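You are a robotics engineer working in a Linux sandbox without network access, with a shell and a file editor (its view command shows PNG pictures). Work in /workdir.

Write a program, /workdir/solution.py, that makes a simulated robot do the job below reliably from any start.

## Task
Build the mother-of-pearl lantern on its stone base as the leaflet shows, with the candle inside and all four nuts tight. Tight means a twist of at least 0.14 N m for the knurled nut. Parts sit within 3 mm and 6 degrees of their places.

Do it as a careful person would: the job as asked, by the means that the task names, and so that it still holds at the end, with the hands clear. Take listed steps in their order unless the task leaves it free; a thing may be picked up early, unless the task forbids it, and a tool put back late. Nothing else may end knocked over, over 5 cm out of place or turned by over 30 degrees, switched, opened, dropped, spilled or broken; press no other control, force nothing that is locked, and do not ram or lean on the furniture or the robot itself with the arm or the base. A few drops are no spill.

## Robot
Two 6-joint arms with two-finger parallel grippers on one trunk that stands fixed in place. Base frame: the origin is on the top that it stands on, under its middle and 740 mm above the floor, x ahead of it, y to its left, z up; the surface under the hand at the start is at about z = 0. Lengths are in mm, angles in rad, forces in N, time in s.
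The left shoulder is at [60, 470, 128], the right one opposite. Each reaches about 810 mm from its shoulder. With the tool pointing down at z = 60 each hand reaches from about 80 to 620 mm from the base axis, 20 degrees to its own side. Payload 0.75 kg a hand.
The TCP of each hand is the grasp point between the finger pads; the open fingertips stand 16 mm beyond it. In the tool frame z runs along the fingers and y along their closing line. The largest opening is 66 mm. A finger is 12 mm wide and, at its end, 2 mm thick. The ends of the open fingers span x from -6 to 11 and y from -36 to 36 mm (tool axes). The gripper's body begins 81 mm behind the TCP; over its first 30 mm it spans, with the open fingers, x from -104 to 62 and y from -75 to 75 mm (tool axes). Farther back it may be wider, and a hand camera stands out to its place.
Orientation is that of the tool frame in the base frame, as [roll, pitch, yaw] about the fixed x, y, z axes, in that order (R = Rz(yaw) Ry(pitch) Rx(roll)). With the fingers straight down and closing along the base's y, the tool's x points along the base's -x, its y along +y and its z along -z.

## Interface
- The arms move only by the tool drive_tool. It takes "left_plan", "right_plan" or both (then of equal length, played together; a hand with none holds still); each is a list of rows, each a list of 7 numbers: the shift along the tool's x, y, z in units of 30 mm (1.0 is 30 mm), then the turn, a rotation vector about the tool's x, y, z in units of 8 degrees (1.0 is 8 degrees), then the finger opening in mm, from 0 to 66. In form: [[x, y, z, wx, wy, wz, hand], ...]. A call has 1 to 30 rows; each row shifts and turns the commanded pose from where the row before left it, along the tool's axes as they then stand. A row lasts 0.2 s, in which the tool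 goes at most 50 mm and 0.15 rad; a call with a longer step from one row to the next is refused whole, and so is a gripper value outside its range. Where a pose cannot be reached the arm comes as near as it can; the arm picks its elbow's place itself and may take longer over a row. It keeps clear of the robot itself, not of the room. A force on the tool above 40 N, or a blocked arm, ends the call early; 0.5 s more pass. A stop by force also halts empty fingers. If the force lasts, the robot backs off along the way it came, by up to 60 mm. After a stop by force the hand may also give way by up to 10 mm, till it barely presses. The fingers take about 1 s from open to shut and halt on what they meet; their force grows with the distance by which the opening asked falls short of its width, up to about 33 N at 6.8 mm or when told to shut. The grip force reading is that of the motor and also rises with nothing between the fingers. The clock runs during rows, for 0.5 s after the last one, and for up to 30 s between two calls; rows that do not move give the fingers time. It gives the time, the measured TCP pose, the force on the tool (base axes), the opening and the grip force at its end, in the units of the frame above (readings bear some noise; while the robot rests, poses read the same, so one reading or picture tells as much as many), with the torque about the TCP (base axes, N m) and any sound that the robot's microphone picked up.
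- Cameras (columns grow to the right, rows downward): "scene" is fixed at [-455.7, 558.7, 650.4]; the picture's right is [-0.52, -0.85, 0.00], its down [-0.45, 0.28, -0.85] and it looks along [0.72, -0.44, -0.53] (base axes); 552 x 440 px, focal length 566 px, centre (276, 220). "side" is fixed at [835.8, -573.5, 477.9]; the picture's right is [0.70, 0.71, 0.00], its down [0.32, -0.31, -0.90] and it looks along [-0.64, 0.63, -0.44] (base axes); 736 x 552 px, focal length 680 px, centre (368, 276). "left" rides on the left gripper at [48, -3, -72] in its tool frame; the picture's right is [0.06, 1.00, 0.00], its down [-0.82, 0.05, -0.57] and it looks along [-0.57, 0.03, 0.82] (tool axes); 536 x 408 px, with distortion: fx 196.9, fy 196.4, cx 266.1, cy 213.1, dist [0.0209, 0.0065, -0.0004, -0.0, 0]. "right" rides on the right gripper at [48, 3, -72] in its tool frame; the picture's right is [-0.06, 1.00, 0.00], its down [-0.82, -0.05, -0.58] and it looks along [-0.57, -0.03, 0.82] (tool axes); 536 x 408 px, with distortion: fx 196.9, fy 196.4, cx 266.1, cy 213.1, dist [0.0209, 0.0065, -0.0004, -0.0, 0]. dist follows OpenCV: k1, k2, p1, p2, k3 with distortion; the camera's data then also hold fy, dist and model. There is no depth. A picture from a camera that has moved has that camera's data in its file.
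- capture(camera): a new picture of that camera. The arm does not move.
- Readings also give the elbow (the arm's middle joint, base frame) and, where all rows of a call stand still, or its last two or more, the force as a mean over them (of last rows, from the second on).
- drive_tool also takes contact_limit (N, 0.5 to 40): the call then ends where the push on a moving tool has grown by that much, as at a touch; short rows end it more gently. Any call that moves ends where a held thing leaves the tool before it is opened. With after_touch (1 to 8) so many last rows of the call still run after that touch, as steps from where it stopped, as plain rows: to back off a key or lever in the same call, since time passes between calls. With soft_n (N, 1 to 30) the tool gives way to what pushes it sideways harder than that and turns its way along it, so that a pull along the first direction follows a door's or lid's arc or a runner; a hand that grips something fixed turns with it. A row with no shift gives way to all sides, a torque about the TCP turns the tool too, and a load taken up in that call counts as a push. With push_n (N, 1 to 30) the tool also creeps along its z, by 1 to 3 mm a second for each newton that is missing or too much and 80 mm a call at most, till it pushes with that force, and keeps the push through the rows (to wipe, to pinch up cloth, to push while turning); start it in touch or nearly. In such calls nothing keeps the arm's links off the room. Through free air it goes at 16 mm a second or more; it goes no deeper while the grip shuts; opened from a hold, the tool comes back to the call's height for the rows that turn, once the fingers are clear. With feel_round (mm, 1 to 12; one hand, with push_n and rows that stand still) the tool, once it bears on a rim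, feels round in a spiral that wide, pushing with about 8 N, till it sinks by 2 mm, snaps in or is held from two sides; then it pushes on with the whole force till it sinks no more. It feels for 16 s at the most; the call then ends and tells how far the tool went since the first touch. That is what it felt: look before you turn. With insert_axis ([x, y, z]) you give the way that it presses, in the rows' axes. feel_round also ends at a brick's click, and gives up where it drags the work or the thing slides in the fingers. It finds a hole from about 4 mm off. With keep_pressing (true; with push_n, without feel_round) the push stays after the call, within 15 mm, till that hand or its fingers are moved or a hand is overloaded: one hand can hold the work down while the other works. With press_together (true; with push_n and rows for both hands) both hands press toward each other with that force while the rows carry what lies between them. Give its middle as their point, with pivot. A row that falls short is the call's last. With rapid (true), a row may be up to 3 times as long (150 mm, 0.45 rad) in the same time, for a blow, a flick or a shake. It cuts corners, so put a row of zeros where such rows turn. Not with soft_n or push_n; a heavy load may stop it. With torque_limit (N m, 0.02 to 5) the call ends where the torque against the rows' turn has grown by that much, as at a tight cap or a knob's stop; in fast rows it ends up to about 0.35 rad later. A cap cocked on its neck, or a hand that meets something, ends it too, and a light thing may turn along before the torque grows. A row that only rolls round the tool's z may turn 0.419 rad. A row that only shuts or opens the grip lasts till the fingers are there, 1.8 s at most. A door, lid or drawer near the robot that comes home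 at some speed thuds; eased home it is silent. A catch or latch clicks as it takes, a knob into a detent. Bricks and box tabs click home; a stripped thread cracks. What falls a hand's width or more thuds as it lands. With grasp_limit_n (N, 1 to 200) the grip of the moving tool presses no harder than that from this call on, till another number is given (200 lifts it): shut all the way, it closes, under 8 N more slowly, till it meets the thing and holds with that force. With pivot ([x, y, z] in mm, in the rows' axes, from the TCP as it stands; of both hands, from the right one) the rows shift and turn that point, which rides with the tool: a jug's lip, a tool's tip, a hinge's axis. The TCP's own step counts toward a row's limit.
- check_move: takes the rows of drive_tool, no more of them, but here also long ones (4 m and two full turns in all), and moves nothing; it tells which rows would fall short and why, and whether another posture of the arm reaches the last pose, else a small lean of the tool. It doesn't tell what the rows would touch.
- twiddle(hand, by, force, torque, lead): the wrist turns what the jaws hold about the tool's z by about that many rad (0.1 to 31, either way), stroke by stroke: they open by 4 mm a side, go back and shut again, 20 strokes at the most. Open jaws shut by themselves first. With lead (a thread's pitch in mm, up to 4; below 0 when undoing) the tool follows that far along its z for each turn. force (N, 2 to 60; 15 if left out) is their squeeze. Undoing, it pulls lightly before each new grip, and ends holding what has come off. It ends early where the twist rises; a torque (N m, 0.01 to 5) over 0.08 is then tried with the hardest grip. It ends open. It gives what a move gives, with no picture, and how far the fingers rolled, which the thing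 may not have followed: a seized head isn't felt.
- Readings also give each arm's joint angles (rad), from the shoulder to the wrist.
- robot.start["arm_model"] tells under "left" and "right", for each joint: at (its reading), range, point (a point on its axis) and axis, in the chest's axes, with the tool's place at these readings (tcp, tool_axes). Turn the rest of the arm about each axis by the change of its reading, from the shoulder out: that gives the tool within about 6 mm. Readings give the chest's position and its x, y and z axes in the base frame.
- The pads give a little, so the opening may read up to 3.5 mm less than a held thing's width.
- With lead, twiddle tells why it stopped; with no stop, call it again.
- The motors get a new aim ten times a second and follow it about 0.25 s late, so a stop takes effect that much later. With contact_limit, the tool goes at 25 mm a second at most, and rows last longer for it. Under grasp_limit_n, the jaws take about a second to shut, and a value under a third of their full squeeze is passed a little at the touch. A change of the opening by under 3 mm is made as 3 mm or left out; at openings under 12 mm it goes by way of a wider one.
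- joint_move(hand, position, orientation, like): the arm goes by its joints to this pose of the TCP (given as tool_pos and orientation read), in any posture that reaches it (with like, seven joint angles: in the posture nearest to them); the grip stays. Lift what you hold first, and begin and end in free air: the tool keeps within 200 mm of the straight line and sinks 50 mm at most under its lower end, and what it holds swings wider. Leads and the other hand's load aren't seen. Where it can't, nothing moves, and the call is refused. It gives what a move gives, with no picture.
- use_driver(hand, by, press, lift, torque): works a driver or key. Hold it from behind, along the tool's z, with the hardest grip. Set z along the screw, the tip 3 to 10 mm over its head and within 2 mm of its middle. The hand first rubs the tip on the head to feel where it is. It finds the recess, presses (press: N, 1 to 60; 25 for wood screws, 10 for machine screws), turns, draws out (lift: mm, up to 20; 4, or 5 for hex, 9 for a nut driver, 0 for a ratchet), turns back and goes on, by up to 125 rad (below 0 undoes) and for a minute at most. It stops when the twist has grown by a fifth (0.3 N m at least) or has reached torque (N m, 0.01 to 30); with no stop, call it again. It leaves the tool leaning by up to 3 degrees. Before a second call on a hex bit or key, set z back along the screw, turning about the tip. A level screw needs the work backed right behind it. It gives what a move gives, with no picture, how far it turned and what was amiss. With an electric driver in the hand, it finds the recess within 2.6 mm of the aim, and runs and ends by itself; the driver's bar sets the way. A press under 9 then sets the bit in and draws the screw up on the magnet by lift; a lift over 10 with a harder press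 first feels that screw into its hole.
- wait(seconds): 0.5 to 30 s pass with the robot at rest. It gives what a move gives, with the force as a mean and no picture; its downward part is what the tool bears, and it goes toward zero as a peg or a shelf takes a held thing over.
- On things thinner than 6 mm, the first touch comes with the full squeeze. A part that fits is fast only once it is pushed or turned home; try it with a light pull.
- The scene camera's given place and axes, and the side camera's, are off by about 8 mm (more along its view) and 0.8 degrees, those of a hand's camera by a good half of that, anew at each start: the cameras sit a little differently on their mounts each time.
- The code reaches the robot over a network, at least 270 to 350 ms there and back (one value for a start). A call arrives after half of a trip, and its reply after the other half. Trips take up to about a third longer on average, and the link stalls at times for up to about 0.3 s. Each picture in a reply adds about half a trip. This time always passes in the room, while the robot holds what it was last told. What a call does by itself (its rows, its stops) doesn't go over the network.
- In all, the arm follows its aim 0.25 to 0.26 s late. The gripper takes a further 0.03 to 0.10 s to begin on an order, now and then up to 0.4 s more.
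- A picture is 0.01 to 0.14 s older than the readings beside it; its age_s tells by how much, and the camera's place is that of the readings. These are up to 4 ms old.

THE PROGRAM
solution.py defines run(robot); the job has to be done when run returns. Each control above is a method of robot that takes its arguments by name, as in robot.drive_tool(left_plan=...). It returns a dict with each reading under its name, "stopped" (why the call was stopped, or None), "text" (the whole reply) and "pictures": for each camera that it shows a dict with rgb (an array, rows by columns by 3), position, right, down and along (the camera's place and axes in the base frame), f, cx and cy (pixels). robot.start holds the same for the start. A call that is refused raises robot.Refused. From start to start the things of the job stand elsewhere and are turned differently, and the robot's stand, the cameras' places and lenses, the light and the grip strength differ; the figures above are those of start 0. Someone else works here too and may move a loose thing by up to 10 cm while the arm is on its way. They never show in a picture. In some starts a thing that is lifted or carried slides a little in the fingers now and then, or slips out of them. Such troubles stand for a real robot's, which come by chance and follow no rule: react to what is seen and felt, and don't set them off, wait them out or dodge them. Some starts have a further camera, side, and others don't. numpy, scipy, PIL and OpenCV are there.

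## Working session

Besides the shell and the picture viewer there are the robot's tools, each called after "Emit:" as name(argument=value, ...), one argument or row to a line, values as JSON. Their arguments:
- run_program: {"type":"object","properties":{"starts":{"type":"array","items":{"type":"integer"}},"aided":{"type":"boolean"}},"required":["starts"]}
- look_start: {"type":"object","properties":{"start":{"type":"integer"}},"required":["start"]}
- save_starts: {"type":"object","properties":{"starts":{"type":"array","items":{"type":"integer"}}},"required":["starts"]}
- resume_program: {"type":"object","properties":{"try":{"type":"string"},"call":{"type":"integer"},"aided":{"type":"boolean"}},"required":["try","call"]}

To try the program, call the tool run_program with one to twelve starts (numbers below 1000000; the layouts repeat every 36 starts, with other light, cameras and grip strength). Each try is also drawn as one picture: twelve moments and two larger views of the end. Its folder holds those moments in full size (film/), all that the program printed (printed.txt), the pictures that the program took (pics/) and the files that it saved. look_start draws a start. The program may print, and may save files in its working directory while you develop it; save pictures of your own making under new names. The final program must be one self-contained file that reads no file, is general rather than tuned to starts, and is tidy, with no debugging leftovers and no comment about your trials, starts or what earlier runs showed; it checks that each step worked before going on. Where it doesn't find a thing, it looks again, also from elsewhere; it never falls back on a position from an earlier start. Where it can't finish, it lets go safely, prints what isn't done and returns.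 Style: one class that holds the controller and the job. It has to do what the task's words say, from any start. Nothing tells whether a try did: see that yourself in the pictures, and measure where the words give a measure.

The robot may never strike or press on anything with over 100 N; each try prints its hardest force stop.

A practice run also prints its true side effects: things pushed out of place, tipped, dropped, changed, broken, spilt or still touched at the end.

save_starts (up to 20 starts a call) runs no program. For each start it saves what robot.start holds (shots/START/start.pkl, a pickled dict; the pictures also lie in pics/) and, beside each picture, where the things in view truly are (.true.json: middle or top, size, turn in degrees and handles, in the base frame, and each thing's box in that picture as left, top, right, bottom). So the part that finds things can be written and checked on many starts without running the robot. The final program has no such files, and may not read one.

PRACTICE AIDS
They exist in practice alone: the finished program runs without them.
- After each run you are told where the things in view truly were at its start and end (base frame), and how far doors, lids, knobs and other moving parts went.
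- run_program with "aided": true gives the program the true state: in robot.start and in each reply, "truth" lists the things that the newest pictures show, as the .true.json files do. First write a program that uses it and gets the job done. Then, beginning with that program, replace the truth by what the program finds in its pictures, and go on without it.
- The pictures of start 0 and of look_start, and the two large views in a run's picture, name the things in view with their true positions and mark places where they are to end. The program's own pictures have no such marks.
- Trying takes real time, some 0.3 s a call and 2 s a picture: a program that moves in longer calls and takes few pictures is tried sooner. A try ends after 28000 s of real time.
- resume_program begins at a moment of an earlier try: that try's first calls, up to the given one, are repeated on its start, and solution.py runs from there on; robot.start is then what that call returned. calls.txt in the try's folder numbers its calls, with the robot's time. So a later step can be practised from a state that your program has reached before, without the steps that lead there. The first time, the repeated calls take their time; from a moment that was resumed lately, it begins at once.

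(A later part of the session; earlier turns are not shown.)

View /workdir/runs/042_start323/film.png

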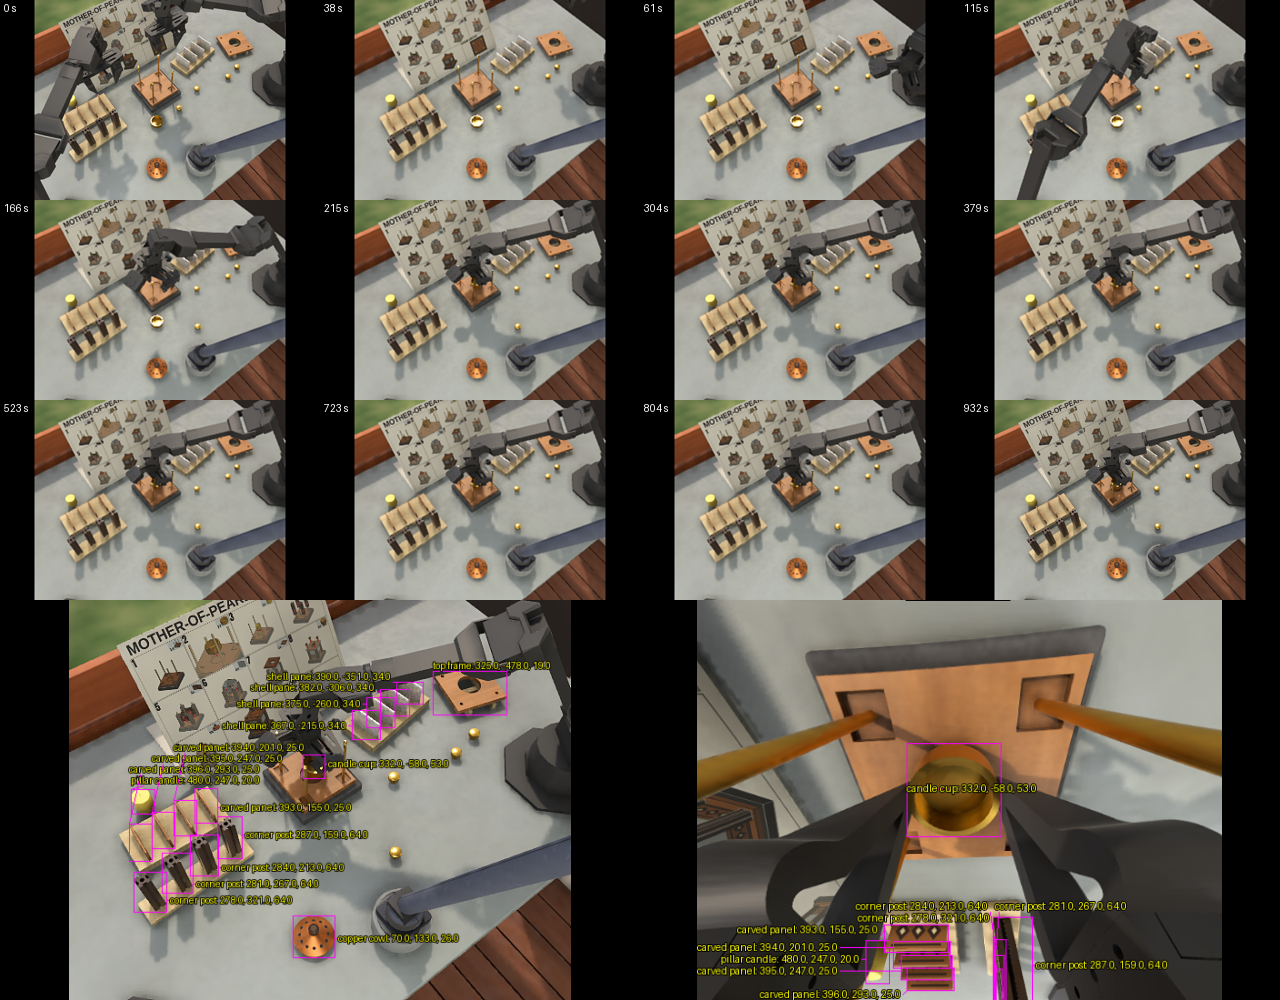

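View /workdir/runs/042_start324/film.png

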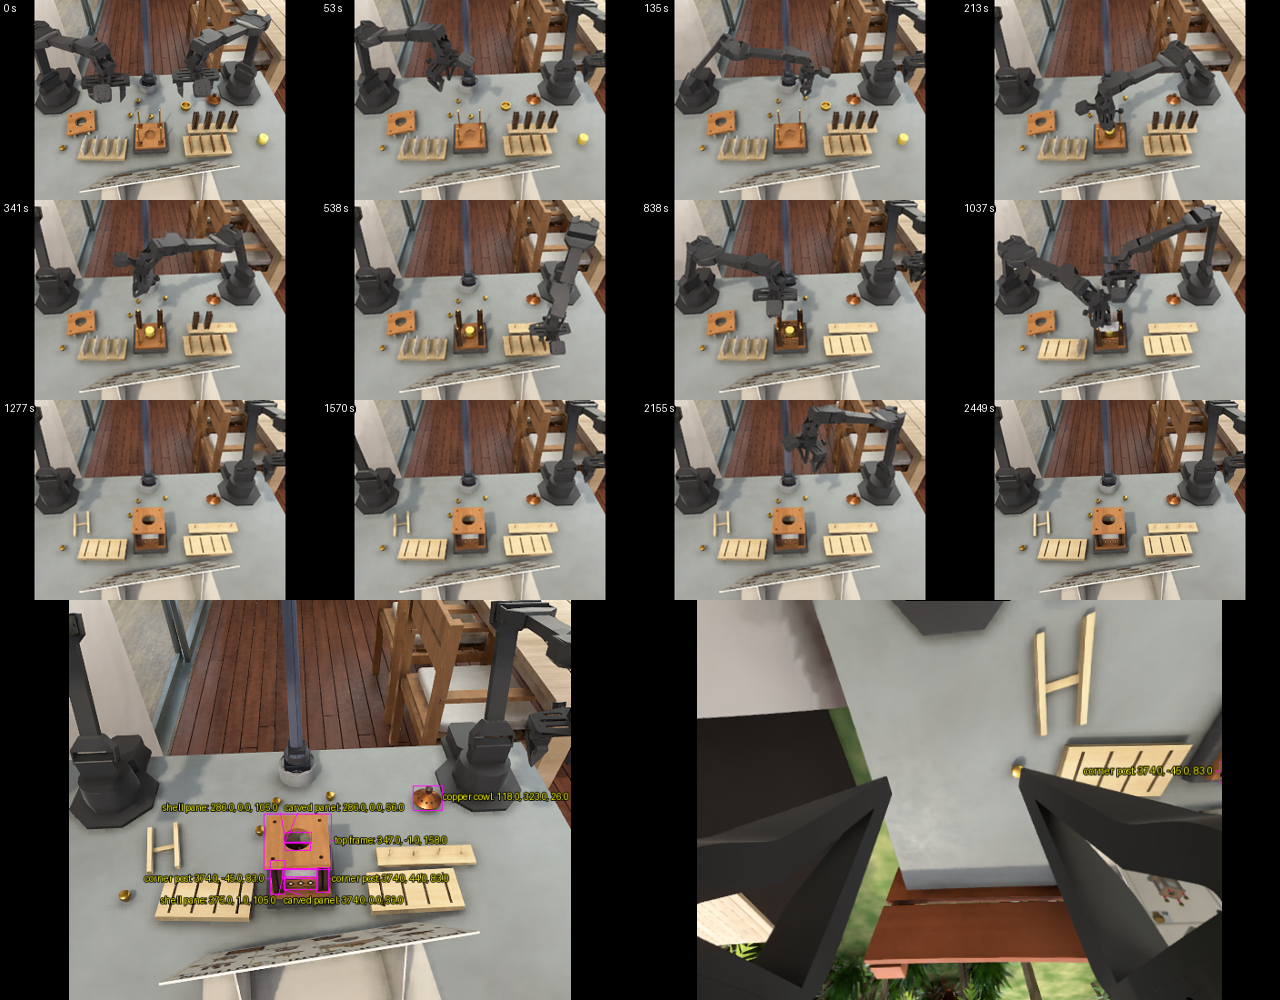

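```bash
cd /workdir && cat src/h_handling.py
```

```text
    # ---- handling

    def confirm(self, view, part):
        """Checks by a new view that a part, or what it stands in, is where it was; a loose one may be a little off."""
        thing, least = part.parent or part, 0.6 if part.kind == "nut" else 0.3
        if thing is part and (part.share or 0) < least:
            self.fit_moved(view, part, [1, 1, 0, 0, 0, 1], [5, 5, 0, 0, 0, 3])
            self.note("second chance", part.share)  # DEV
            least += 0.15
        if max(thing.share or 0, part.share or 0) < least:
            self.lose(part if thing is self.base else thing)
            raise Trouble(f"the {thing.kind} is not where it was")

    def confirm_base(self):
        """Checks by the last picture, if that shows its place, that the stone base is where it was."""
        if self.base.group_share is not None and self.base.group_share < 0.2:
            self.lose(self.base)
            raise Trouble("the base is not where it was")

    def withdraw(self, arm, height):
        """Lifts the hand straight up to a height."""
        self.glide(arm, shift(z=max(height - self.pose(arm)[2, 3], 0)) @ self.pose(arm), 7)

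    def take(self, hold):
        """Grips a part and lifts it clear."""
        arm, part, grasp = hold.arm, hold.station.part, hold.grasp

        def tool(rise=0.0):
            return shift(z=rise) @ self.pose(part) @ hold.like @ grasp.tool

        part.tried.append((arm.side, tool()))
        self.call_on(arm)
        self.travel(arm, tool(hold.station.rise), grasp.opening)
        self.confirm(self.look(arm), part)
        self.note("confirm", part.share, (part.parent or part).share)  # DEV
        arm.clear_above = tool(hold.station.rise)[2, 3]
        if part.parent is self.base:
            self.glide(arm, tool(hold.station.rise - 15))
            self.look(arm)
        for tries in range(3):
            self.glide(arm, tool(), again=tries > 0)
            self.look(arm)
            miss = step_of(inv(tool()) @ self.pose(arm))
            self.note("take miss", miss[:3].round(1), (miss[3:] / DEG).round(1), "share %.2f" % (part.share or 0))  # DEV
            if (abs(miss[:3]) < [1.8, 1.3, 1.8]).all():
                break
        if abs(miss[:3]).max() > 5:
            raise Trouble(f"the {arm.side} hand does not get to the {part.kind}")
        self.set_grip(arm, 0)
        self.note("gripped %.1f of %.1f" % (arm.opening, grasp.width), self.reading[arm.side + "_finger_force"])  # DEV
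        if not -2.5 < arm.opening - grasp.width < 1.5:
            self.set_grip(arm, grasp.opening)
            self.lose(part)
            raise Trouble(f"the fingers did not get the {part.kind}")
        arm.held, part.width, part.seat, part.waits = part, arm.opening, None, False
        part.handled += 1
        held = self.pose(arm) @ motion(-miss * [1, 0, 1, 0, 1, 0]) @ inv(grasp.tool)
        self.locate(part, arm, held, [1, 0.4, 1, 0.7, 1.5, 0.7], self.pose(arm))
        self.withdraw(arm, arm.clear_above)
        self.look(arm)
        self.note("held", self.show(part.local @ grasp.tool), "share %.2f" % (part.share or 0))  # DEV

    def leave(self, hold):
        """Brings the held part to its place and lets go of it."""
        arm, station, part = hold.arm, hold.station, hold.arm.held
        above = shift(z=station.rise) @ self.place_of(station) @ hold.like @ inv(part.local)
        self.call_on(arm)
        self.travel(arm, above)
        arm.clear_above = above[2, 3]
        self.look(arm)
        eyes = [arm]
        if station.parent is self.base:
            self.confirm_base()
        if part.kind in PLATES and (station.parent is self.base or station.parent and self.setbacks):
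            eyes += self.watch(arm, station.rise)
        self.lower(hold, eyes)
        arm.held, part.regrip, released = None, False, self.pose(part)
        self.set_grip(arm, min(part.width + (10 if station.gate else 30), 66))
        self.note_at(part, station, self.place_of(station) @ hold.like, 1.5)
        self.withdraw(arm, arm.clear_above)
        shares = []
        for eye in eyes:
            self.look(eye, dragged=part.slack)
            shares.append(part.share or 0)
            self.note("left", self.show(inv(self.place_of(station) @ hold.like) @ self.pose(part)), "share %.2f" % (part.share or 0))  # DEV
        height = (self.pose(part) - self.place_of(station))[2, 3]
        if max(shares) < 0.28:
            self.lose(part)
            part.last = released
            raise Trouble(f"the {part.kind} is not where it was left")
        if height > 3 and not part.slack:
            part.seat = None
            raise Trouble(f"the {part.kind} is stuck {height:.0f} mm above its place")
        if height < 0 and station.parent:
            part.local = shift(z=-height) @ part.local

    def lower(self, hold, eyes):
        """Lines the held part up over its place and lowers it, wiggling it through the opening where it catches."""
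        arm, station = hold.arm, hold.station
        part, gate, grip = arm.held, station.gate, arm.held.local

        def goal():
            return self.place_of(station) @ hold.like

        def miss():
            """How far each corner of the part's foot is from its place."""
            corners = carry(goal(), part.form.corners)
            foot = corners[:, 2] < corners[:, 2].min() + 0.5
            return (carry(self.pose(part), part.form.corners) - corners)[foot]

        def sink(height, wiggle=0.0, **options):
            """Gives how high the part's foot then is."""
            tool = shift(z=height) @ goal() @ inv(grip)
            if wiggle:
                self.wiggle(arm, tool, wiggle, 1.5 * DEG)
            else:
                self.glide(arm, tool, **options)
            for eye in eyes:
                self.look(eye)
            self.note("  wiggle" if wiggle else "  to", "%.1f:" % height, self.show(inv(goal()) @ self.pose(part)), "share %.2f" % (part.share or 0), self.show(grip @ inv(part.local)))  # DEV
            return miss()[:, 2].max()

        def enter(depth, limit, wiggle):
            return sink(depth, stride=4, learn=False) < limit or sink(depth, wiggle) < limit

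        def check_grip():
            slide = step_of(inv(part.local @ hold.grasp.tool)) * [1, 1, 1, 60, 60, 60]
            if norm(slide) > (8 if part.kind == "pane" else 4):
                raise Trouble(f"the {part.kind} has slid in the fingers")

        end = hold.drop or -2
        for attempt in range(3):
            check_grip()
            for tries, enough in enumerate((1.2, 1.2, 1.6, 2.0, 2.4)):
                grip = part.local
                sink(gate + 5, again=tries > 0)
                check_grip()
                if norm(miss()[:, :2].mean(0)) < enough or not gate:
                    break
            if not gate:
                sink(-1.5, stride=3, learn=False)
                return
            if part.kind == "nut":
                enter(gate - 4.5, gate - 0.7, 1.5 + attempt / 2)
                if self.catch_thread(arm, station, grip):
                    return
            else:
                steps = [(gate - 5, gate - 2, 2.5 + attempt), (gate - 17, gate - 12, 2)]
                steps = [step for step in steps if step[0] > end + 4]
                limit = end + 5
                if part.kind in PLATES:
                    limit = max(end + 12, gate / 2 - 3) if len(steps) > 1 else end + 6
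                if all(enter(*step) for step in steps + [(end, limit, 1.5 if steps else 2.5 + attempt)]):
                    return
            sink(gate + 8)
        part.regrip = True
        raise Trouble(f"the {part.kind} does not go in")

    def put_down(self, arm):
        """Lowers the held part to a free spot of the table just as it hangs, and lets go."""
        part = arm.held
        low = carry(self.pose(part), part.form.corners)[:, 2].min()
        start, world = shift(z=-low) @ self.pose(arm), self.obstacles(part)
        hand, outward = self.hand(arm, [part.width + 20], part), chain(arm.side, arm.joints)[1][:3, 0]
        turns = np.arange(0, 90, 6) * DEG * -np.sign(arm.joints[0])
        for reach, turn in itertools.product((0, -60, -120, -180, 60), turns):
            tool = shift(*SHOULDERS[arm.side]) @ spin(2, turn) @ shift(*reach * outward - SHOULDERS[arm.side]) @ start
            if room_to_limits(self.joints_to(arm, tool)).min() > 0 and clearance(hand, tool, world, 20) >= 20:
                self.travel(arm, shift(z=40) @ tool)
                arm.clear_above = self.pose(arm)[2, 3] + 40
                self.glide(arm, tool, 4, learn=False)
                self.set_grip(arm, min(part.width + 20, 66))
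                arm.held = None
                self.lose(part)
                return self.clear_hands()
        raise Trouble(f"there is no room to set the {part.kind} down")

    # ---- screwing

    def roll(self, arm, wrist, stride=0.2, **limits):
        """Turns the wrist alone to an angle; gives whether that was stopped."""
        count = int(abs(wrist - arm.aim[5]) / stride) + 1
        rows = [[0.0] * 5 + [float((wrist - arm.aim[5]) / count / ROW_UNITS[5]), arm.grip]] * count
        arm.aim = np.r_[arm.aim[:5], wrist]
        stopped = any(self.order("drive_tool", arm, **{arm.side + "_plan": rows[first:first + 30]}, **limits)
                      for first in range(0, count, 30))
        self.note("  roll %.2f -> %.3f" % (wrist, arm.joints[5]), arm.opening, self.reading[arm.side + "_ft_force"], "twist %.2f" % self.twist(arm), "STOP" * stopped)  # DEV
        if stopped:
            self.take_over(arm, arm.joints)
        self.check_hold(arm)
        return stopped

    def twist(self, arm):
        """The torque that opposes screwing in."""
        return -chain(arm.side, arm.joints)[6][:3, 2] @ self.reading[arm.side + "_torque"]

    def resists_pull(self, arm):
        """Pulls the held part up a little; gives whether that takes more force than the arm's friction would."""
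        start = self.pose(arm)
        for height in (3.5, 5.5, 7.5):
            try:
                self.glide(arm, shift(z=height) @ start, 3, learn=False)
            except Trouble:
                if not arm.held:
                    raise
                break
            self.note("  pull", height, self.reading[arm.side + "_ft_force"], "rise %.1f" % (self.pose(arm) - start)[2, 3])  # DEV
            if -self.reading[arm.side + "_ft_force"][2] > 18:
                return True
        return False

    def catch_thread(self, arm, seat, grip):
        """Gives the nut on its rod a first stroke and tries it with a light pull; turns back if it is not fast."""
        self.roll(arm, STROKE, torque_limit=0.15)
        resisted = self.resists_pull(arm)
        self.look(arm, dragged=True)
        self.relax(arm)
        self.note("  pulled", self.show(inv(self.place_of(seat)) @ self.pose(arm) @ grip))  # DEV
        offset = (self.pose(arm) @ grip - self.place_of(seat))[:3, 3]
        if (resisted or offset[2] < THREAD + 3) and norm(offset[:2]) < 4.5:
            return True
        self.roll(arm, -STROKE)
        return False

    def firm_up(self, arm):
        """Turns the wrist on in small steps, till the twist is ample or the pads slip; gives the highest twist."""
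        twists, highest = [], 0.0
        while len(twists) < 20 and arm.aim[5] < JOINT_HIGH[5] and highest < AMPLE_TWIST and arm.opening > 10:
            self.roll(arm, arm.aim[5] + 0.025)
            twists.append(self.twist(arm))
            highest = max(highest, sum(twists[-4:]) / 4)
        return highest

    def screw_down(self, nut):
        """Turns a nut down its rod, stroke by stroke, until the twist is ample or as high as the pads can bring it.

        The nut counts as tight only once a new grip has met that twist right at the beginning of its stroke.
        """
        stations = [station for station in self.free_seats(nut, self.obstacles(nut)) if station.seat == nut.seat]
        holds = [hold for station in stations for hold in self.holds_at(station)]
        if not holds:
            raise Trouble("no hand gets at a nut on its rod")
        hold = min(holds, key=lambda hold: hold.cost)
        arm, seat = hold.arm, hold.station.local

        def height():
            return nut.local[2, 3] - seat[2, 3]

        def tool(rise=0.0):
            knurl = self.pose(self.base) @ shift(*nut.local[:3, 3]) @ shift(z=KNURL + rise)
            return knurl @ hold.like @ shift(z=-KNURL) @ hold.grasp.tool @ shift(OUTWARD, 0, -0.5)

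        self.call_on(arm)
        self.travel(arm, tool(25), hold.grasp.opening)
        arm.clear_above = tool(25)[2, 3]
        self.look(arm)
        self.confirm_base()
        firm = []  # the high twists since the nut last turned freely
        for _ in range(20):
            for tries, enough in enumerate((0.9, 0.9, 0.9, 1.2, 1.5, 2.0)):
                miss = step_of(inv(tool()) @ self.pose(arm))
                self.note("  nut at %.1f" % height(), "share %.2f" % (nut.share or 0), miss[:3].round(1), "base", self.show(self.base.local))  # DEV
                if (abs(miss[:3]) < [enough, 2 * enough, 3.2]).all():
                    break
                self.glide(arm, tool(), 5, again=tries > 0)
                self.look(arm)
            self.relax(arm)
            self.set_grip(arm, 0)
            spare = arm.opening - hold.grasp.width
            if not -2.5 < spare < 1.5:
                self.set_grip(arm, hold.grasp.opening)
                self.note("  SAGGED", spare)  # DEV
                if -4.5 < spare < 0:  # the fingers taper: the hand has sagged, and their tips might rub on the frame
                    continue
                raise Trouble("the fingers did not get the nut on its rod")
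            stopped = self.roll(arm, STROKE, 0.2 if height() > 1.6 else 0.07, torque_limit=0.12)
            if arm.joints[5] > 1 - STROKE:
                firm = []
            twist = stopped and self.firm_up(arm)
            if twist > LEAST_TWIST:
                firm.append(twist)
            sunk = max(height() - PITCH * (arm.joints[5] + STROKE) / (2 * np.pi), 0)
            self.set_grip(arm, hold.grasp.opening)
            self.locate(nut, self.base, self.pose(self.base) @ seat @ shift(z=sunk), [0.3, 0.3, 0.5, 0.5, 0.5, 0])
            self.roll(arm, -STROKE)
            self.look(arm, dragged=True)
            self.confirm_base()
            if len(firm) > 1 and (len(firm) > 2 or max(firm) > AMPLE_TWIST) and height() < 2.5:
                nut.slack = False
                self.note("  tight at %.1f, twist %.3f" % (height(), twist), "base", self.show(self.base.local))  # DEV
                return self.withdraw(arm, arm.clear_above)
        raise Trouble("a nut does not come tight")

    # ---- the job

    def start(self):
        """Finds all things and marks the small parts that have to be moved aside before the lantern bars the way."""
        for arm in self.arms.values():
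            self.take_over(arm, raised(arm.side, arm.joints, max(280 - self.pose(arm)[2, 3], 5)))
        self.survey()
        for _ in range(2):
            if len(self.known()) < len(self.bodies):
                self.survey(again=True)
        self.stands = [Record(kind="stand", form=STAND, parent=None, local=shift(z=-14) @ frame.local)
                       for frame in self.all("frame") if frame.local is not None]
        self.make_room()

    def make_room(self):
        for part in self.all("nut") + self.all("cowl"):
            if part.local is not None and self.base.local is not None:
                holds = self.holds_at(self.station(part, None, part.local, self.crowded(part)))
                part.regrip = all(hold.cost > 1.5 for hold in holds)

    def undone(self):
        return [part for kind in PARTS for part in self.all(kind) if part.seat is None or part.slack]

    def pending(self):
        """The parts that the next step is about; one that no hand got at waits for as long as the leaflet allows."""
        undone = self.undone()
        urgent = [part for part in undone if (part.regrip or part.slack or part.rank) and not part.waits]
        due = [part for part in undone if part.kind == undone[0].kind]
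        return urgent[:1] or [part for part in due if not part.waits] or due[:1]

    def clear_hands(self):
        """Lifts a hand that was left among the things."""
        for arm in self.arms.values():
            height, arm.clear_above = arm.clear_above, 0.0
            if height > self.pose(arm)[2, 3] + 6:
                self.withdraw(arm, height)

    def advance(self, loose):
        """Takes the next step with some loose parts of one kind."""
        self.clear_hands()
        if self.base.local is None:
            return self.find_again(self.base)
        for arm in self.arms.values():
            if arm.held:
                move = self.next_leave(arm)
                if move: self.describe(move.leave)  # DEV
                return self.leave(move.leave) if move else self.put_down(arm)
        if loose[0].slack:
            return self.screw_down(loose[0])
        lost = [part for part in loose if not self.is_known(part)]
        if lost:
            return self.find_again(lost[0].parent or lost[0])
        move = self.next_take(loose)
        if not move:
            if loose[0].waits and loose[0].parent is None:
                self.lose(loose[0])  # a new look may show that it rests in another way
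            loose[0].waits = True
            raise Trouble(f"no hand can bring a {loose[0].kind} to its place")
        self.describe(move.take)  # DEV
        return self.take(move.take)

    def build(self):
        """Works through the leaflet's steps for as long as that gets it on."""
        fewest, patience = len(self.undone()), PATIENCE
        while self.undone() and patience > 0:
            self.checkpoint(None)  # DEV
            try:
                self.advance(self.pending())
                patience -= 1
            except Trouble as trouble:
                self.note("TROUBLE", trouble)  # DEV
                print(f"Setback: {trouble}.")
                patience, self.setbacks = patience - 3, self.setbacks + 1
            if len(self.undone()) < fewest:
                fewest, patience, self.setbacks = len(self.undone()), PATIENCE, 0

    def finish(self):
        """Sets down what is still held, parks the hands and tells what is not done."""
        for arm in self.arms.values():
            for step in (self.clear_hands, lambda: arm.held and self.put_down(arm), lambda: self.park(arm)):
                try:
                    step()
                except Trouble as trouble:
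                    print(f"Setback: {trouble}.")
        undone = [part.kind + " (not tight)" * part.slack for part in self.undone()]
        print("Not in place: " + ", ".join(undone) + "." if undone else "The lantern is built and its nuts are tight.")


def run(robot):
    """Does the whole job."""
    builder = LanternBuilder(robot)
    try:
        builder.start()
        builder.build()
    finally:
        builder.finish()
```

```bash
cd /workdir; ls -ld --time-style=full-iso runs/042_start3{16,18,23,27}/{solution.py,film.png} | awk '{print $7,$9}'; cat src/e_seeing.py
```

```text
00:00:00.000000000 runs/042_start316/film.png
13:12:40.577946127 runs/042_start316/solution.py
00:00:00.000000000 runs/042_start318/film.png
13:11:51.139425794 runs/042_start318/solution.py
00:00:00.000000000 runs/042_start323/film.png
13:11:04.812789985 runs/042_start323/solution.py
00:00:00.000000000 runs/042_start327/film.png
13:11:48.383122388 runs/042_start327/solution.py

    def all(self, kind):
        return [body for body in self.bodies if body.kind == kind]

    def group(self, body):
        """A body with all that stands in it."""
        return [body] + [child for child in self.bodies if child.parent is body]

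    def note_at(self, body, station, pose, spread):
        """Notes a thing as resting at a station: on the table, in a slot or in its seat."""
        body.seat, body.gate, body.rank = station.seat, station.gate, station.rank
        body.slack = body.kind == "nut" and station.seat is not None
        if body.slack:
            self.locate(body, self.base, self.place_of(station) @ shift(z=THREAD), [0.3, 0.3, 1.5, 0.5, 0.5, 0])
        elif station.parent:
            self.locate(body, station.parent, pose, [0.7, 0.7, spread, 0.5, 0.5, 1])
        else:
            is_round = len(LOOKS[body.kind][1]) == 1 and abs(pose[2, 2]) > 0.99
            self.locate(body, None, pose, [spread, spread, 0, 0, 0, 0 if is_round else spread * (0.7 + station.rank)])

    def lose(self, body):
        body.last = body.last if body.local is None else self.pose(body)
        body.parent, body.local, body.seat, body.slack = None, None, None, False

    def revisit(self, view):
        """Puts the estimate of an arm back to where it took a picture."""
        view.arm.joints, view.arm.opening = view.joints, view.opening
        self.age(view.arm)

    def look(self, arm, dragged=False):
        """Takes a picture with a hand and corrects the estimate by all that is known in it.

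        A stroke on a nut may have dragged the lantern over the table.
        """
        picture = self.robot.capture(camera=arm.side)["pictures"][arm.side]
        view = develop(picture, arm.table)
        view.arm, view.opening = arm, arm.opening
        view.joints = joints_for(arm.side, camera_pose(picture) @ inv(arm.mount))
        self.revisit(view)
        self.learn_leads(arm)
        arm.travelled = []
        self.fit(view, self.fingers(arm))
        if arm.held and arm.held.kind in PLATES:
            self.fit(view, [arm.held])
        elif arm.held:
            self.fit_held(view, arm.held)
        for body in self.known():
            if body is self.base and dragged:
                self.fit_moved(view, body, [1.2, 1.2, 0, 0, 0, 0.6], [6, 6, 0, 0, 0, 3])
            elif body.parent is None:
                self.loosen(body, [0.1, 0.1, 0, 0, 0, 0.03])
                body.group_share = self.fit(view, self.group(body))
        if self.other(arm).held:
            self.fit_held(view, self.other(arm).held)
        self.keep(view)  # DEV
        return view

    def fit_moved(self, view, body, slight, wide, axes=None):
        """Follows a body that has moved by a slight spread or, if the picture clearly says so, by a wide one."""
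        before, fits, group = self.belief(), [], self.group(body)
        for spread in (slight, wide):
            self.believe(before)
            self.loosen(body, spread, axes)
            fits.append((self.fit(view, group) or 0, [member.share for member in group], self.belief()))
        body.group_share, shares, best = fits[1] if fits[1][0] > 1.25 * fits[0][0] else fits[0]
        for member, share in zip(group, shares):
            member.share = share
        self.believe(best)

    def fit_held(self, view, part):
        """Follows a part that may have slid between the fingers; a post that fits badly may hang by its very end."""
        before, hand, wide = self.belief(), self.pose(part.parent), [5, 0.1, 5, 0.2, 8, 0.2]
        self.fit_moved(view, part, [1, 0.1, 1, 0.2, 1.5, 0.2], wide, hand)
        share, near = part.share, self.belief() if part.group_share >= LEAST_SHARE else before
        if part.kind == "post" and part.group_share < 0.42:
            self.believe(before)
            part.local = shift(z=15) @ part.local
            self.loosen(part, wide, hand)
            if (self.fit(view, [part]) or 0) > max(1.35 * part.group_share, 0.45):
                self.note("far slide", part.group_share, part.share)  # DEV
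                return
        part.share = share
        self.believe(near)

    def sightings(self, views, body, rank, rest):
        """The places on the table where a thing, resting in a given way, best explains what is left of some pictures.

        An outline tells little of how a post or a thing on its side is turned, so each turn has its list of places.
        """
        found, on_side = [], abs(rest[2, 2]) < 0.99
        members = [(body.form, shift())] + [(child.form, child.local) for child in self.group(body)[1:]]
        turns = np.array(range(0, 360, 30) if on_side else LOOKS[body.kind][1]) * DEG
        if body.last is not None and body.kind not in PARTS:
            turns = step_of(body.last)[5] + np.arange(-40, 41, 20) * DEG
        sides = self.middle + (TABLE_SIDE + self.middle_doubt) * np.array([-1, 1])
        for view in views:
            self.revisit(view)
            search = Record(members=members, telling=LOOKS[body.kind][0], to_camera=inv(self.camera(view.arm)),
                            sides=sides, corners=np.vstack([carry(slot, form.corners) for form, slot in members]))
            search.evidence, search.free = unexplained(view, self.scene(view, self.in_sight(view)))
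            found += [(worth, pose, view) for worth, pose in best_poses(view, search, rest, turns) if worth > 0.25]
            if sum(worth > 0.7 for worth, _, _ in found) > 1:
                break
        found.sort(key=lambda sighting: -sighting[0])
        turns = turns_about_z(12) if on_side else turns_about_z(36)[:9 if body.kind == "post" else 1]
        return [[Record(station=self.station(body, None, pose @ inv(rest) @ turn @ rest, None, rank=rank), view=view)
                 for _, pose, view in found[:2 if len(turns) > 1 else 5]] for turn in turns]

    def hideouts(self, part):
        """The free seats and slots right under a part's last place, and that place, if the part may be stuck there."""
        if part.kind not in PARTS or part.last is None or self.base.local is None:
            return []
        stations = [station for station in self.free_seats(part, None, leans=(0,)) + self.free_slots(part, None)
                    if norm((self.place_of(station) - part.last)[:2, 3]) < 20]
        if stations and 5 < (part.last - self.place_of(stations[0]))[2, 3] < stations[0].gate - 8:
            parent = stations[0].parent
            stations.append(self.station(part, parent, inv(self.pose(parent)) @ part.last, None, stations[0].gate))
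        return stations

    def discover(self, views, body):
        """Finds a thing in some pictures, at that one of its likely places which their edges bear out best.

        A fallen part may lie askew on something else; that is believed only if it fits clearly better.
        """
        now, guesses = [(arm, arm.joints, arm.opening) for arm in self.arms.values()], []
        if views:
            guesses += [[Record(station=station, view=views[0])] for station in self.hideouts(body)]
            for rank, rest in RESTS[body.kind][:1 if body.last is None else None]:
                guesses += self.sightings(views, body, rank, rest)
        before, best = self.belief(), None
        for alike, askew in itertools.product(guesses, range(1 + (body.kind in PARTS and body.last is not None))):
            for guess in alike:
                self.believe(before)
                self.note_at(body, guess.station, self.place_of(guess.station), 1 if guess.station.parent else 6)
                self.loosen(body, np.array([0, 0, 5, 6, 6, 0]) * (askew and not body.parent))
                shares = []
                for view in [guess.view] + [view for view in views if view is not guess.view]:
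                    self.revisit(view)
                    shares.append(self.fit(view, [body] if body.parent else self.group(body)))
                merit = np.median([share for share in shares if share is not None] or [0]) * (1 - 0.25 * askew)
                if merit > 0.3 and (body.parent or (shares[0] or 0) > 0.3):
                    if not best or merit > best.merit:
                        best = Record(merit=merit, station=guess.station, belief=self.belief())
                        self.note("discover", body.name, self.pose(body)[:3, 3].round(), self.pose(body)[:3, 2].round(2), "rank", body.rank, [round(float(s), 2) for s in shares if s])  # DEV
                    break
        if best:
            self.note_at(body, best.station, self.place_of(best.station), 0)
        else:
            body.seat, body.slack = None, False
        self.believe(best.belief if best else before)
        for arm, joints, opening in now:
            arm.joints, arm.opening = joints, opening
        return bool(best)

    def look_from(self, arm, tool):
        """The view from a pose, as a list that is empty if the hand does not get there."""
        try:
            self.call_on(arm)
            self.travel(arm, tool, None if arm.held else 66)
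        except Trouble as trouble:
            print(f"A view is left out: {trouble}.")
            return []
        return [self.look(arm)]

    def survey(self, again=False):
        """Looks over the whole table with both hands, from other poses each time, and finds what is not known."""
        views = []
        for arm in self.arms.values():
            for place in SURVEY:
                place = place + again * self.rng.uniform([-50, 0, 0, -5, -60], [0, 15, 20, 5, 60])
                views += self.look_from(arm, outward_pose(arm.side, *place))
        for body in self.bodies:
            if body.local is None:
                self.discover(views, body)
            if self.middle_doubt and self.base.local is not None:
                self.middle, self.middle_doubt = self.base.local[1, 3], 0.0

    def vantage(self, arm, point, asides, dips, distances, rate, rooms):
        """The best rated pose from which a hand's camera looks at a point, keeping clear of some (pack, room) pairs."""
        homeward, options = np.arctan2(*(point[:2] - SHOULDERS[arm.side][:2])[::-1]), []
        for aside, dip, distance, roll in itertools.product(asides, dips, distances, range(0, 360, 30)):
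            sight = shift(*point) @ spin(2, homeward + aside * DEG) @ spin(1, (90 + dip) * DEG)
            tool = sight @ spin(2, roll * DEG) @ shift(z=-distance) @ spin(1, 18 * DEG) @ shift(*-arm.mount[:3, 3])
            joints = joints_for(arm.side, tool)
            if room_to_limits(joints).min() > 0.15:
                options.append((rate(distance, sight[:3, 2]) + 25 * norm(joints[3:] - arm.joints[3:]), tool, joints))
        hand = self.hand(arm, [66])
        for _, tool, joints in sorted(options, key=lambda option: option[0]):
            if (carry(tool, hand.corners)[:, 2].min() > 45 and self.leeway(arm, joints, hand, 15) >= 15
                    and all(clearance(hand, tool, world, room) >= room for world, room in rooms)):
                return tool
        return None

    def inspect(self, body, distance):
        """Views of a thing's place from up to three sides, from about some distance."""
        point = carry(body.last if body.local is None else self.pose(body), body.form.centre)
        if body.local is None and not self.hideouts(body):
            point[2] = min(point[2], body.form.radius)
        arm = min(self.arms.values(), key=lambda arm: norm(point[:2] - SHOULDERS[arm.side][:2]))
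        rooms, distances, views = [(self.obstacles(), 25)], distance * np.array([1, 1.2, 1.5, 1.9, 2.4]), []
        for aside in (-75, 0, 75):
            tool = self.vantage(arm, point, aside + np.array([-30, 0, 30]), (45, 60, 75), distances,
                                lambda away, sight: 2 * away + 100 * abs(sight[2] + 0.87), rooms)
            views += [] if tool is None else self.look_from(arm, tool)
        return views

    def find_again(self, body):
        """Looks for a lost thing around its last place, and then everywhere; a close look tells how a part rests."""
        if body.last is None or not self.discover(self.inspect(body, 280), body):
            self.survey(again=True)
        if body.local is not None and body.kind in PARTS:
            last, views = body.last, self.inspect(body, 130 + body.form.radius)
            if views:
                self.lose(body)
                self.discover(views, body)
                body.last = last
        if body.local is None:
            raise Trouble(f"the {body.kind} is not to be seen")
```

```bash
cd /workdir && grep -n "def travel" -A48 src/f_motion.py; grep -n "def obstacles" -A22 src/*.py; sed -n 95,112p runs/042_start323/calls.txt; ls runs/042_start323/pics | sed -n 28,52p | tr '\n' ' '; cat lab.py | head -60
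```

```text
140:    def travel(self, arm, tool, opening=None):
141-        """Moves the hand to a pose by the first way that keeps clear of all things."""
142-        self.restate(arm)
143-        world, goal = self.obstacles(arm.held, self.limb(self.other(arm))), self.joints_to(arm, tool)
144-        hand = self.hand(arm, [max(arm.opening, opening or 0)], arm.held)
145-
146-        def room(joints):
147-            pose = self.hand_pose(arm, joints)
148-            height = carry(pose, hand.corners)[:, 2].min()
149-            return clearance(hand, pose, world, self.leeway(arm, joints, hand, min(25, height)))
150-
151-        ends, best = (room(arm.joints), room(goal)), None
152-        for corners, tolerated in self.detours(arm, goal):
153-            path = np.vstack([arm.joints] + [np.linspace(a, b, int(stride_between(arm.side, a, b) / 7) + 2)[1:]
154-                                             for a, b in zip([arm.joints, *corners], [*corners, goal]) if a is not b])
155-            gone = 7 * np.arange(len(path))
156-            needs = np.minimum(20, np.minimum(ends[0] + 0.15 * gone, ends[1] + 0.15 * gone[::-1]) - 2)
157-            rooms, lack = np.zeros(len(path)), 0
158-            for index in np.argsort(np.arange(len(path)) % 4, kind="stable"):
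159-                rooms[index] = room(path[index])
160-                lack = max(lack, (needs[index] - rooms[index]) / max(needs[index], 3))
161-                if best and lack >= best.lack:
162-                    break
163-            else:
164-                best = Record(path=path, rooms=rooms, lack=lack)
165-            if best.lack <= tolerated:
166-                break
167-        if best.lack > 0.7 or ends[1] < -4:
168-            raise Trouble(f"the {arm.side} hand has no free way")
169-        rows, index = [], 0
170-        while index < len(best.path) - 1:
171-            pace = min(best.rooms[index:index + 5].min() / 6, 1 + index, (len(best.path) - index) / 2)
172-            index += int(np.clip(pace, 1, 4))
173-            rows.append(best.path[index])
174-        self.follow(arm, rows, opening)
175-
176-    def park(self, arm):
177-        if not arm.parked:
178-            self.travel(arm, outward_pose(arm.side, *PARKED))
179-            arm.parked = True
180-
181-    def call_on(self, arm):
182-        """Clears the table for an arm."""
183-        self.park(self.other(arm))
184-        arm.parked = False
185-
186-    def watch(self, arm, depth):
187-        """Has the free hand look at the plate that an arm is about to lower by some depth; lists that hand if it can.
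188-
src/f_motion.py:112:    def obstacles(self, but=None, extra=()):
src/f_motion.py-113-        room = [(FIXTURES, shift()), (WALL, shift(y=self.middle + self.middle_doubt))]
src/f_motion.py-114-        if self.base.local is None and self.base.last is not None:
src/f_motion.py-115-            room.append((FINISHED, self.base.last))
src/f_motion.py-116-        return pack(room + [(body.form, self.pose(body)) for body in self.known() + list(extra) if body is not but])
src/f_motion.py-117-
src/f_motion.py-118-    def hand(self, arm, openings, part=None):
src/f_motion.py-119-        bodies = [finger for opening in openings for finger in self.fingers(arm, opening)] + [part]
src/f_motion.py-120-        return pack([(PALM, shift())] + [(body.form, body.local) for body in bodies if body])
src/f_motion.py-121-
src/f_motion.py-122-    def leeway(self, arm, joints, hand, enough):
src/f_motion.py-123-        """How far the elbow keeps from the house, and the hand from where the robot guards the feet of its arms."""
src/f_motion.py-124-        frames = chain(arm.side, joints)
src/f_motion.py-125-        elbow = carry(frames[2], ELBOW_SHAPE.corners)[:, 1].min() - self.middle - self.middle_doubt - HOUSE - 12
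src/f_motion.py-126-        return clearance(hand, frames[6], GUARD_PACK, min(elbow, enough))
src/f_motion.py-127-
src/f_motion.py-128-    def detours(self, arm, goal):
src/f_motion.py-129-        """The corners of ways to some joint angles, each with the lack of room that will do for it.
src/f_motion.py-130-
src/f_motion.py-131-        They go ever higher, then step aside as well, and at last are left to chance.
src/f_motion.py-132-        """
src/f_motion.py-133-        ends, rises = (arm.joints, goal), sorted(itertools.product((0, 40, 90, 150, 220), repeat=2), key=sum)
src/f_motion.py-134-        for aside, heights in itertools.product(((0, 0), (120, 0), (0, 90), (-80, 0)), rises):
95 192.0 s joint_move
96 194.7 s joint_move
97 197.2 s joint_move
98 199.9 s joint_move
99 202.8 s joint_move
100 205.8 s joint_move
101 208.7 s joint_move
102 211.9 s joint_move
103 214.9 s joint_move
104 217.8 s joint_move
105 220.8 s joint_move
106 223.8 s joint_move
107 226.7 s joint_move
108 229.8 s joint_move
109 232.8 s joint_move
110 235.8 s joint_move
111 238.6 s joint_move
112 241.8 s joint_move
046_right.png 050_right.json 050_right.png 053_right.json 053_right.png 057_right.json 057_right.png 061_right.json 061_right.png 064_right.json 064_right.png 068_right.json 068_right.png 076_left.json 076_left.png 079_left.json 079_left.png 082_left.json 082_left.png 086_left.json 086_left.png 088_left.json 088_left.png 091_left.json 091_left.png import os; os.environ['OPENBLAS_NUM_THREADS']='1'
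import sys; sys.path.insert(0,'/workdir')
import types
core=types.ModuleType('core'); sys.modules['core']=core
exec(compile(open('/workdir/core.py').read(),'/workdir/core.py','exec'),core.__dict__); exec(compile(open('/workdir/dev.py').read(),'/workdir/dev.py','exec'),core.__dict__)
from core import *
import time,pickle,glob,json
from util import *
class Lab(LanternBuilder):
    def __init__(s,start): super().__init__(Record(start=start,n0=0,calls=[]))
    def view(s,side,pic,opening=66):
        arm=s.arms[side]; v=develop(pic,arm.table); v.arm=arm
        v.joints=joints_for(side,camera_pose(pic)@inv(arm.mount)); v.opening=opening; s.revisit(v); return v
    def keep(s,view): pass
    def checkpoint(s,kind): pass
def overlay(view,scale=2):
    im=cv2.resize(np.clip(view.rgb[:,:,::-1],0,255).astype(np.uint8),None,fx=scale,fy=scale,interpolation=cv2.INTER_CUBIC)
    for places,support,share in getattr(view,'marks',{}).values():
        for (u,v),g in zip(places,support):
            col=(255,0,255) if share<0.25 else (0,255,0) if g>0.3 else (0,200,255) if g>0.1 else (0,0,255)
            cv2.circle(im,(int(((u+.5)*scale-.5)*16),int(((v+.5)*scale-.5)*16)),18,col,-1,cv2.LINE_AA,4)
    return im
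def start_of(n): return pickle.load(open(f'/workdir/shots/{n}/start.pkl','rb'))
def truth(n):
    T={}
    for f in glob.glob(f'/workdir/shots/{n%36}/pics/*.true.json'):
        for t in json.load(open(f))['things']: T[(t['name'],*t['centre'])]=t
    return list(T.values())
def picture(cs,n):
    side,p=list(cs[n-1][2]['pictures'].items())[0]; p=dict(p); p['rgb']=cv2.imread(p['file'])[:,:,::-1].copy(); return side,p
def restore(run,n):
    """the builder as of the last checkpoint before call n"""
    f=[f for f in sorted(glob.glob(f'/workdir/runs/{run}/ck*.pkl')) if int(f[-8:-4])<n][-1]
    L=Lab.__new__(Lab); L.__dict__.update(pickle.load(open(f,'rb'))); L.robot=Record(n0=n,calls=[])
    for b in L.bodies: b.form=SHAPES[b.kind]; b.__dict__.setdefault("rank",0); b.__dict__.setdefault("tried",[])
    L.__dict__.setdefault('middle',L.base.local[1,3] if L.base.local is not None else 0); L.__dict__.setdefault('middle_doubt',0)
    for a in L.arms.values(): a.__dict__.setdefault('goal',a.joints); a.__dict__.setdefault('beyond',np.zeros(6))
    for a in L.arms.values(): a.__dict__.setdefault('table',Lab(calls(run)[0]).arms[a.side].table)
    L.__dict__.setdefault('stands', []); L.__dict__.setdefault('setbacks', 0)
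    return L
def opening_at(cs,n,side):
    for c in cs[:n][::-1]:
        if isinstance(c[2],dict) and side+'_opening' in c[2]: return c[2][side+'_opening']
    return 66.
```

```bash
cd /workdir; for r in 039_start28 041_start30 042_start31 042_start32; do find runs/${r}* -type f -newermt 2000-01-01 -printf '%TH:%TM\n' | sort | sed -n '1p;$p' | tr '\n' ' '; stat -c '%y' runs/${r}* | cut -c12-16 | tr '\n' ' '; echo; done; stat -c '%z %n' runs/042_start3*/film.png | cut -c12-19,36-; grep -n "FINISHED\b" src/b_shapes.py; grep -n -B1 -A3 "GATE" src/b_shapes.py | head -40; grep -n -A14 "def station" src/g_planning.py; grep -n -A16 "def free_seats" src/g_planning.py; grep -n -A22 "def next_take" src/g_planning.py; grep -n "confirm_base" src/*.py; grep -n -A10 "def loosen" src/d_filter.py
```

```text
10:42 11:13 11:11 11:12 11:12 11:12 11:14 11:13 11:11 11:13 
11:57 12:52 12:14 12:50 12:42 12:36 12:46 12:53 
13:11 13:58 13:56 13:56 13:58 13:59 
13:10 13:56 13:55 13:56 13:56 13:32 13:49 13:55 13:57 13:55 
13:56:13 runs/042_start316/film.png
13:56:41 runs/042_start317/film.png
13:58:01 runs/042_start318/film.png
13:59:25 runs/042_start319/film.png
13:55:37 runs/042_start320/film.png
13:56:49 runs/042_start321/film.png
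13:56:54 runs/042_start322/film.png
13:32:38 runs/042_start323/film.png
13:49:17 runs/042_start324/film.png
13:55:35 runs/042_start325/film.png
13:57:40 runs/042_start326/film.png
13:55:10 runs/042_start327/film.png
168:FINISHED = shape(prism(rectangle(122, 122), 0, 165, ANY))
5:    def station(part, parent, local, world, gate=0.0, seat=None, rank=0, lean=shift(), cost=0.0):
6-        """A place where a hand may take a part or leave it; the opening that leads there lies `gate` above it."""
7-        return Record(part=part, parent=parent, local=local, world=world, gate=gate, seat=seat, rank=rank, lean=lean,
8-                      rise=max(gate + 14, 40 * (seat is None)), cost=cost, holds={})
9-
10-    def place_of(self, station):
11-        """The pose of a station, in line with the parts that guide a part into it."""
12-        guides = self.all(PARTS[station.part.kind].guide) if station.parent is self.base else []
13-        slips = [guide.local[:2, 3] - PARTS[guide.kind].seats[guide.seat][:2, 3] for guide in guides
14-                 if guide.seat is not None and norm(guide.local[:2, 3] - station.local[:2, 3]) < 50]
15-        return self.pose(station.parent) @ shift(*np.mean(slips or [(0, 0)], 0)) @ station.local
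16-
17-    def is_free(self, parent, local, part):
18-        point = carry(self.pose(parent) @ local, part.form.centre)
19-        return all(norm(carry(self.pose(body), body.form.centre) - point) > 20 for body in self.known()
99:    def free_seats(self, part, world, leans=(0, 2, 4, 6, 8)):
100-        """The seats that are open to a part; a nut may lean a little for a far rod."""
101-        rules = PARTS[part.kind]
102-        return [self.station(part, self.base, local, world, rules.gate, seat, 0, spin(1, -lean * DEG), lean * 0.75)
103-                for seat, local in enumerate(rules.seats) if self.is_free(self.base, local, part)
104-                for lean in (leans if part.kind == "nut" else (0,))]
105-
106-    def free_slots(self, part, world, rank=0):
107-        """Where a plate or a post can wait: in a rack, and an upright plate also on a panel in the lantern."""
108-        rules, racks = PARTS["pane"], [rack for rack in self.known() if rack.kind in RACKS]
109-        places = [(self.base, rules.seats[panel.seat], rules.gate) for panel in self.all("panel")
110-                  if panel.seat is not None and part.kind in PLATES and not rank]
111-        places += [(rack, slot @ ON_END[part.kind] if rank else slot, RACK_DEPTH) for rack in racks
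112-                   if part.kind in (("post",) if rack.kind == "post rack" else PLATES)
113-                   for slot in rack_slots(rack.kind)]
114-        return [self.station(part, parent, local, world, gate, rank=rank) for parent, local, gate in places
115-                if self.is_free(parent, local, part)]
177:    def next_take(self, loose):
178-        """The move that brings one of some loose parts on; a seated pane may move to a seat that they do not get to."""
179-        loose = [part for part in loose if part.parent is self.base] or loose
180-        stranded = [part for part in loose if not self.takes_of([part])]
181-        movable = [pane for pane in self.all("pane")
182-                   if loose[0].kind == "pane" and not loose[0].rank and pane.seat is not None and pane.handled < 2]
183-
184-        def plan_for(parts, awkward=False, two_stops=False):
185-            part = loose[0] if parts is movable else parts[0]
186-            return self.plan(part, self.takes_of(parts, awkward), two_stops)
187-
188-        return (stranded and plan_for(stranded, True) or plan_for(loose) or plan_for(loose, True)
189-                or plan_for(loose, True, two_stops=True) or movable and plan_for(movable))
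190-
191-    def next_leave(self, arm):
192-        """Where the held part can go with the grasp as it truly is; a little less room and reach will do for that."""
193-        part = arm.held
194-        grasp = Record(tool=inv(part.local), width=part.width, opening=part.width + 14, cost=0, give=1)
195-        takes = [Record(arm=arm, grasp=grasp, cost=0)]
196-        return (self.plan(part, takes) or self.plan(part, takes, two_stops=True)
197-                or self.cheapest_move(takes, sum(self.stops(part, self.obstacles(part), part.rank), [])))
src/h_handling.py:15:    def confirm_base(self):
src/h_handling.py:74:            self.confirm_base()
src/h_handling.py:258:        self.confirm_base()
src/h_handling.py:288:            self.confirm_base()
105:    def loosen(self, body, spread, axes=None):
106-        pose = self.pose(body)
107-        axes = shift(*carry(pose, body.form.centre)) if axes is None else axes
108-        root = adjoint(inv(pose) @ axes) * np.multiply(spread, [1, 1, 1, DEG, DEG, DEG])
109-        self.covariance[np.ix_(body.states, body.states)] += root @ root.T
110-
111-    def is_known(self, thing):
112-        return thing is None or thing.kind == "arm" or (thing.local is not None and self.is_known(thing.parent))
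113-
114-    def known(self):
115-        return [body for body in self.bodies if self.is_known(body)]
```

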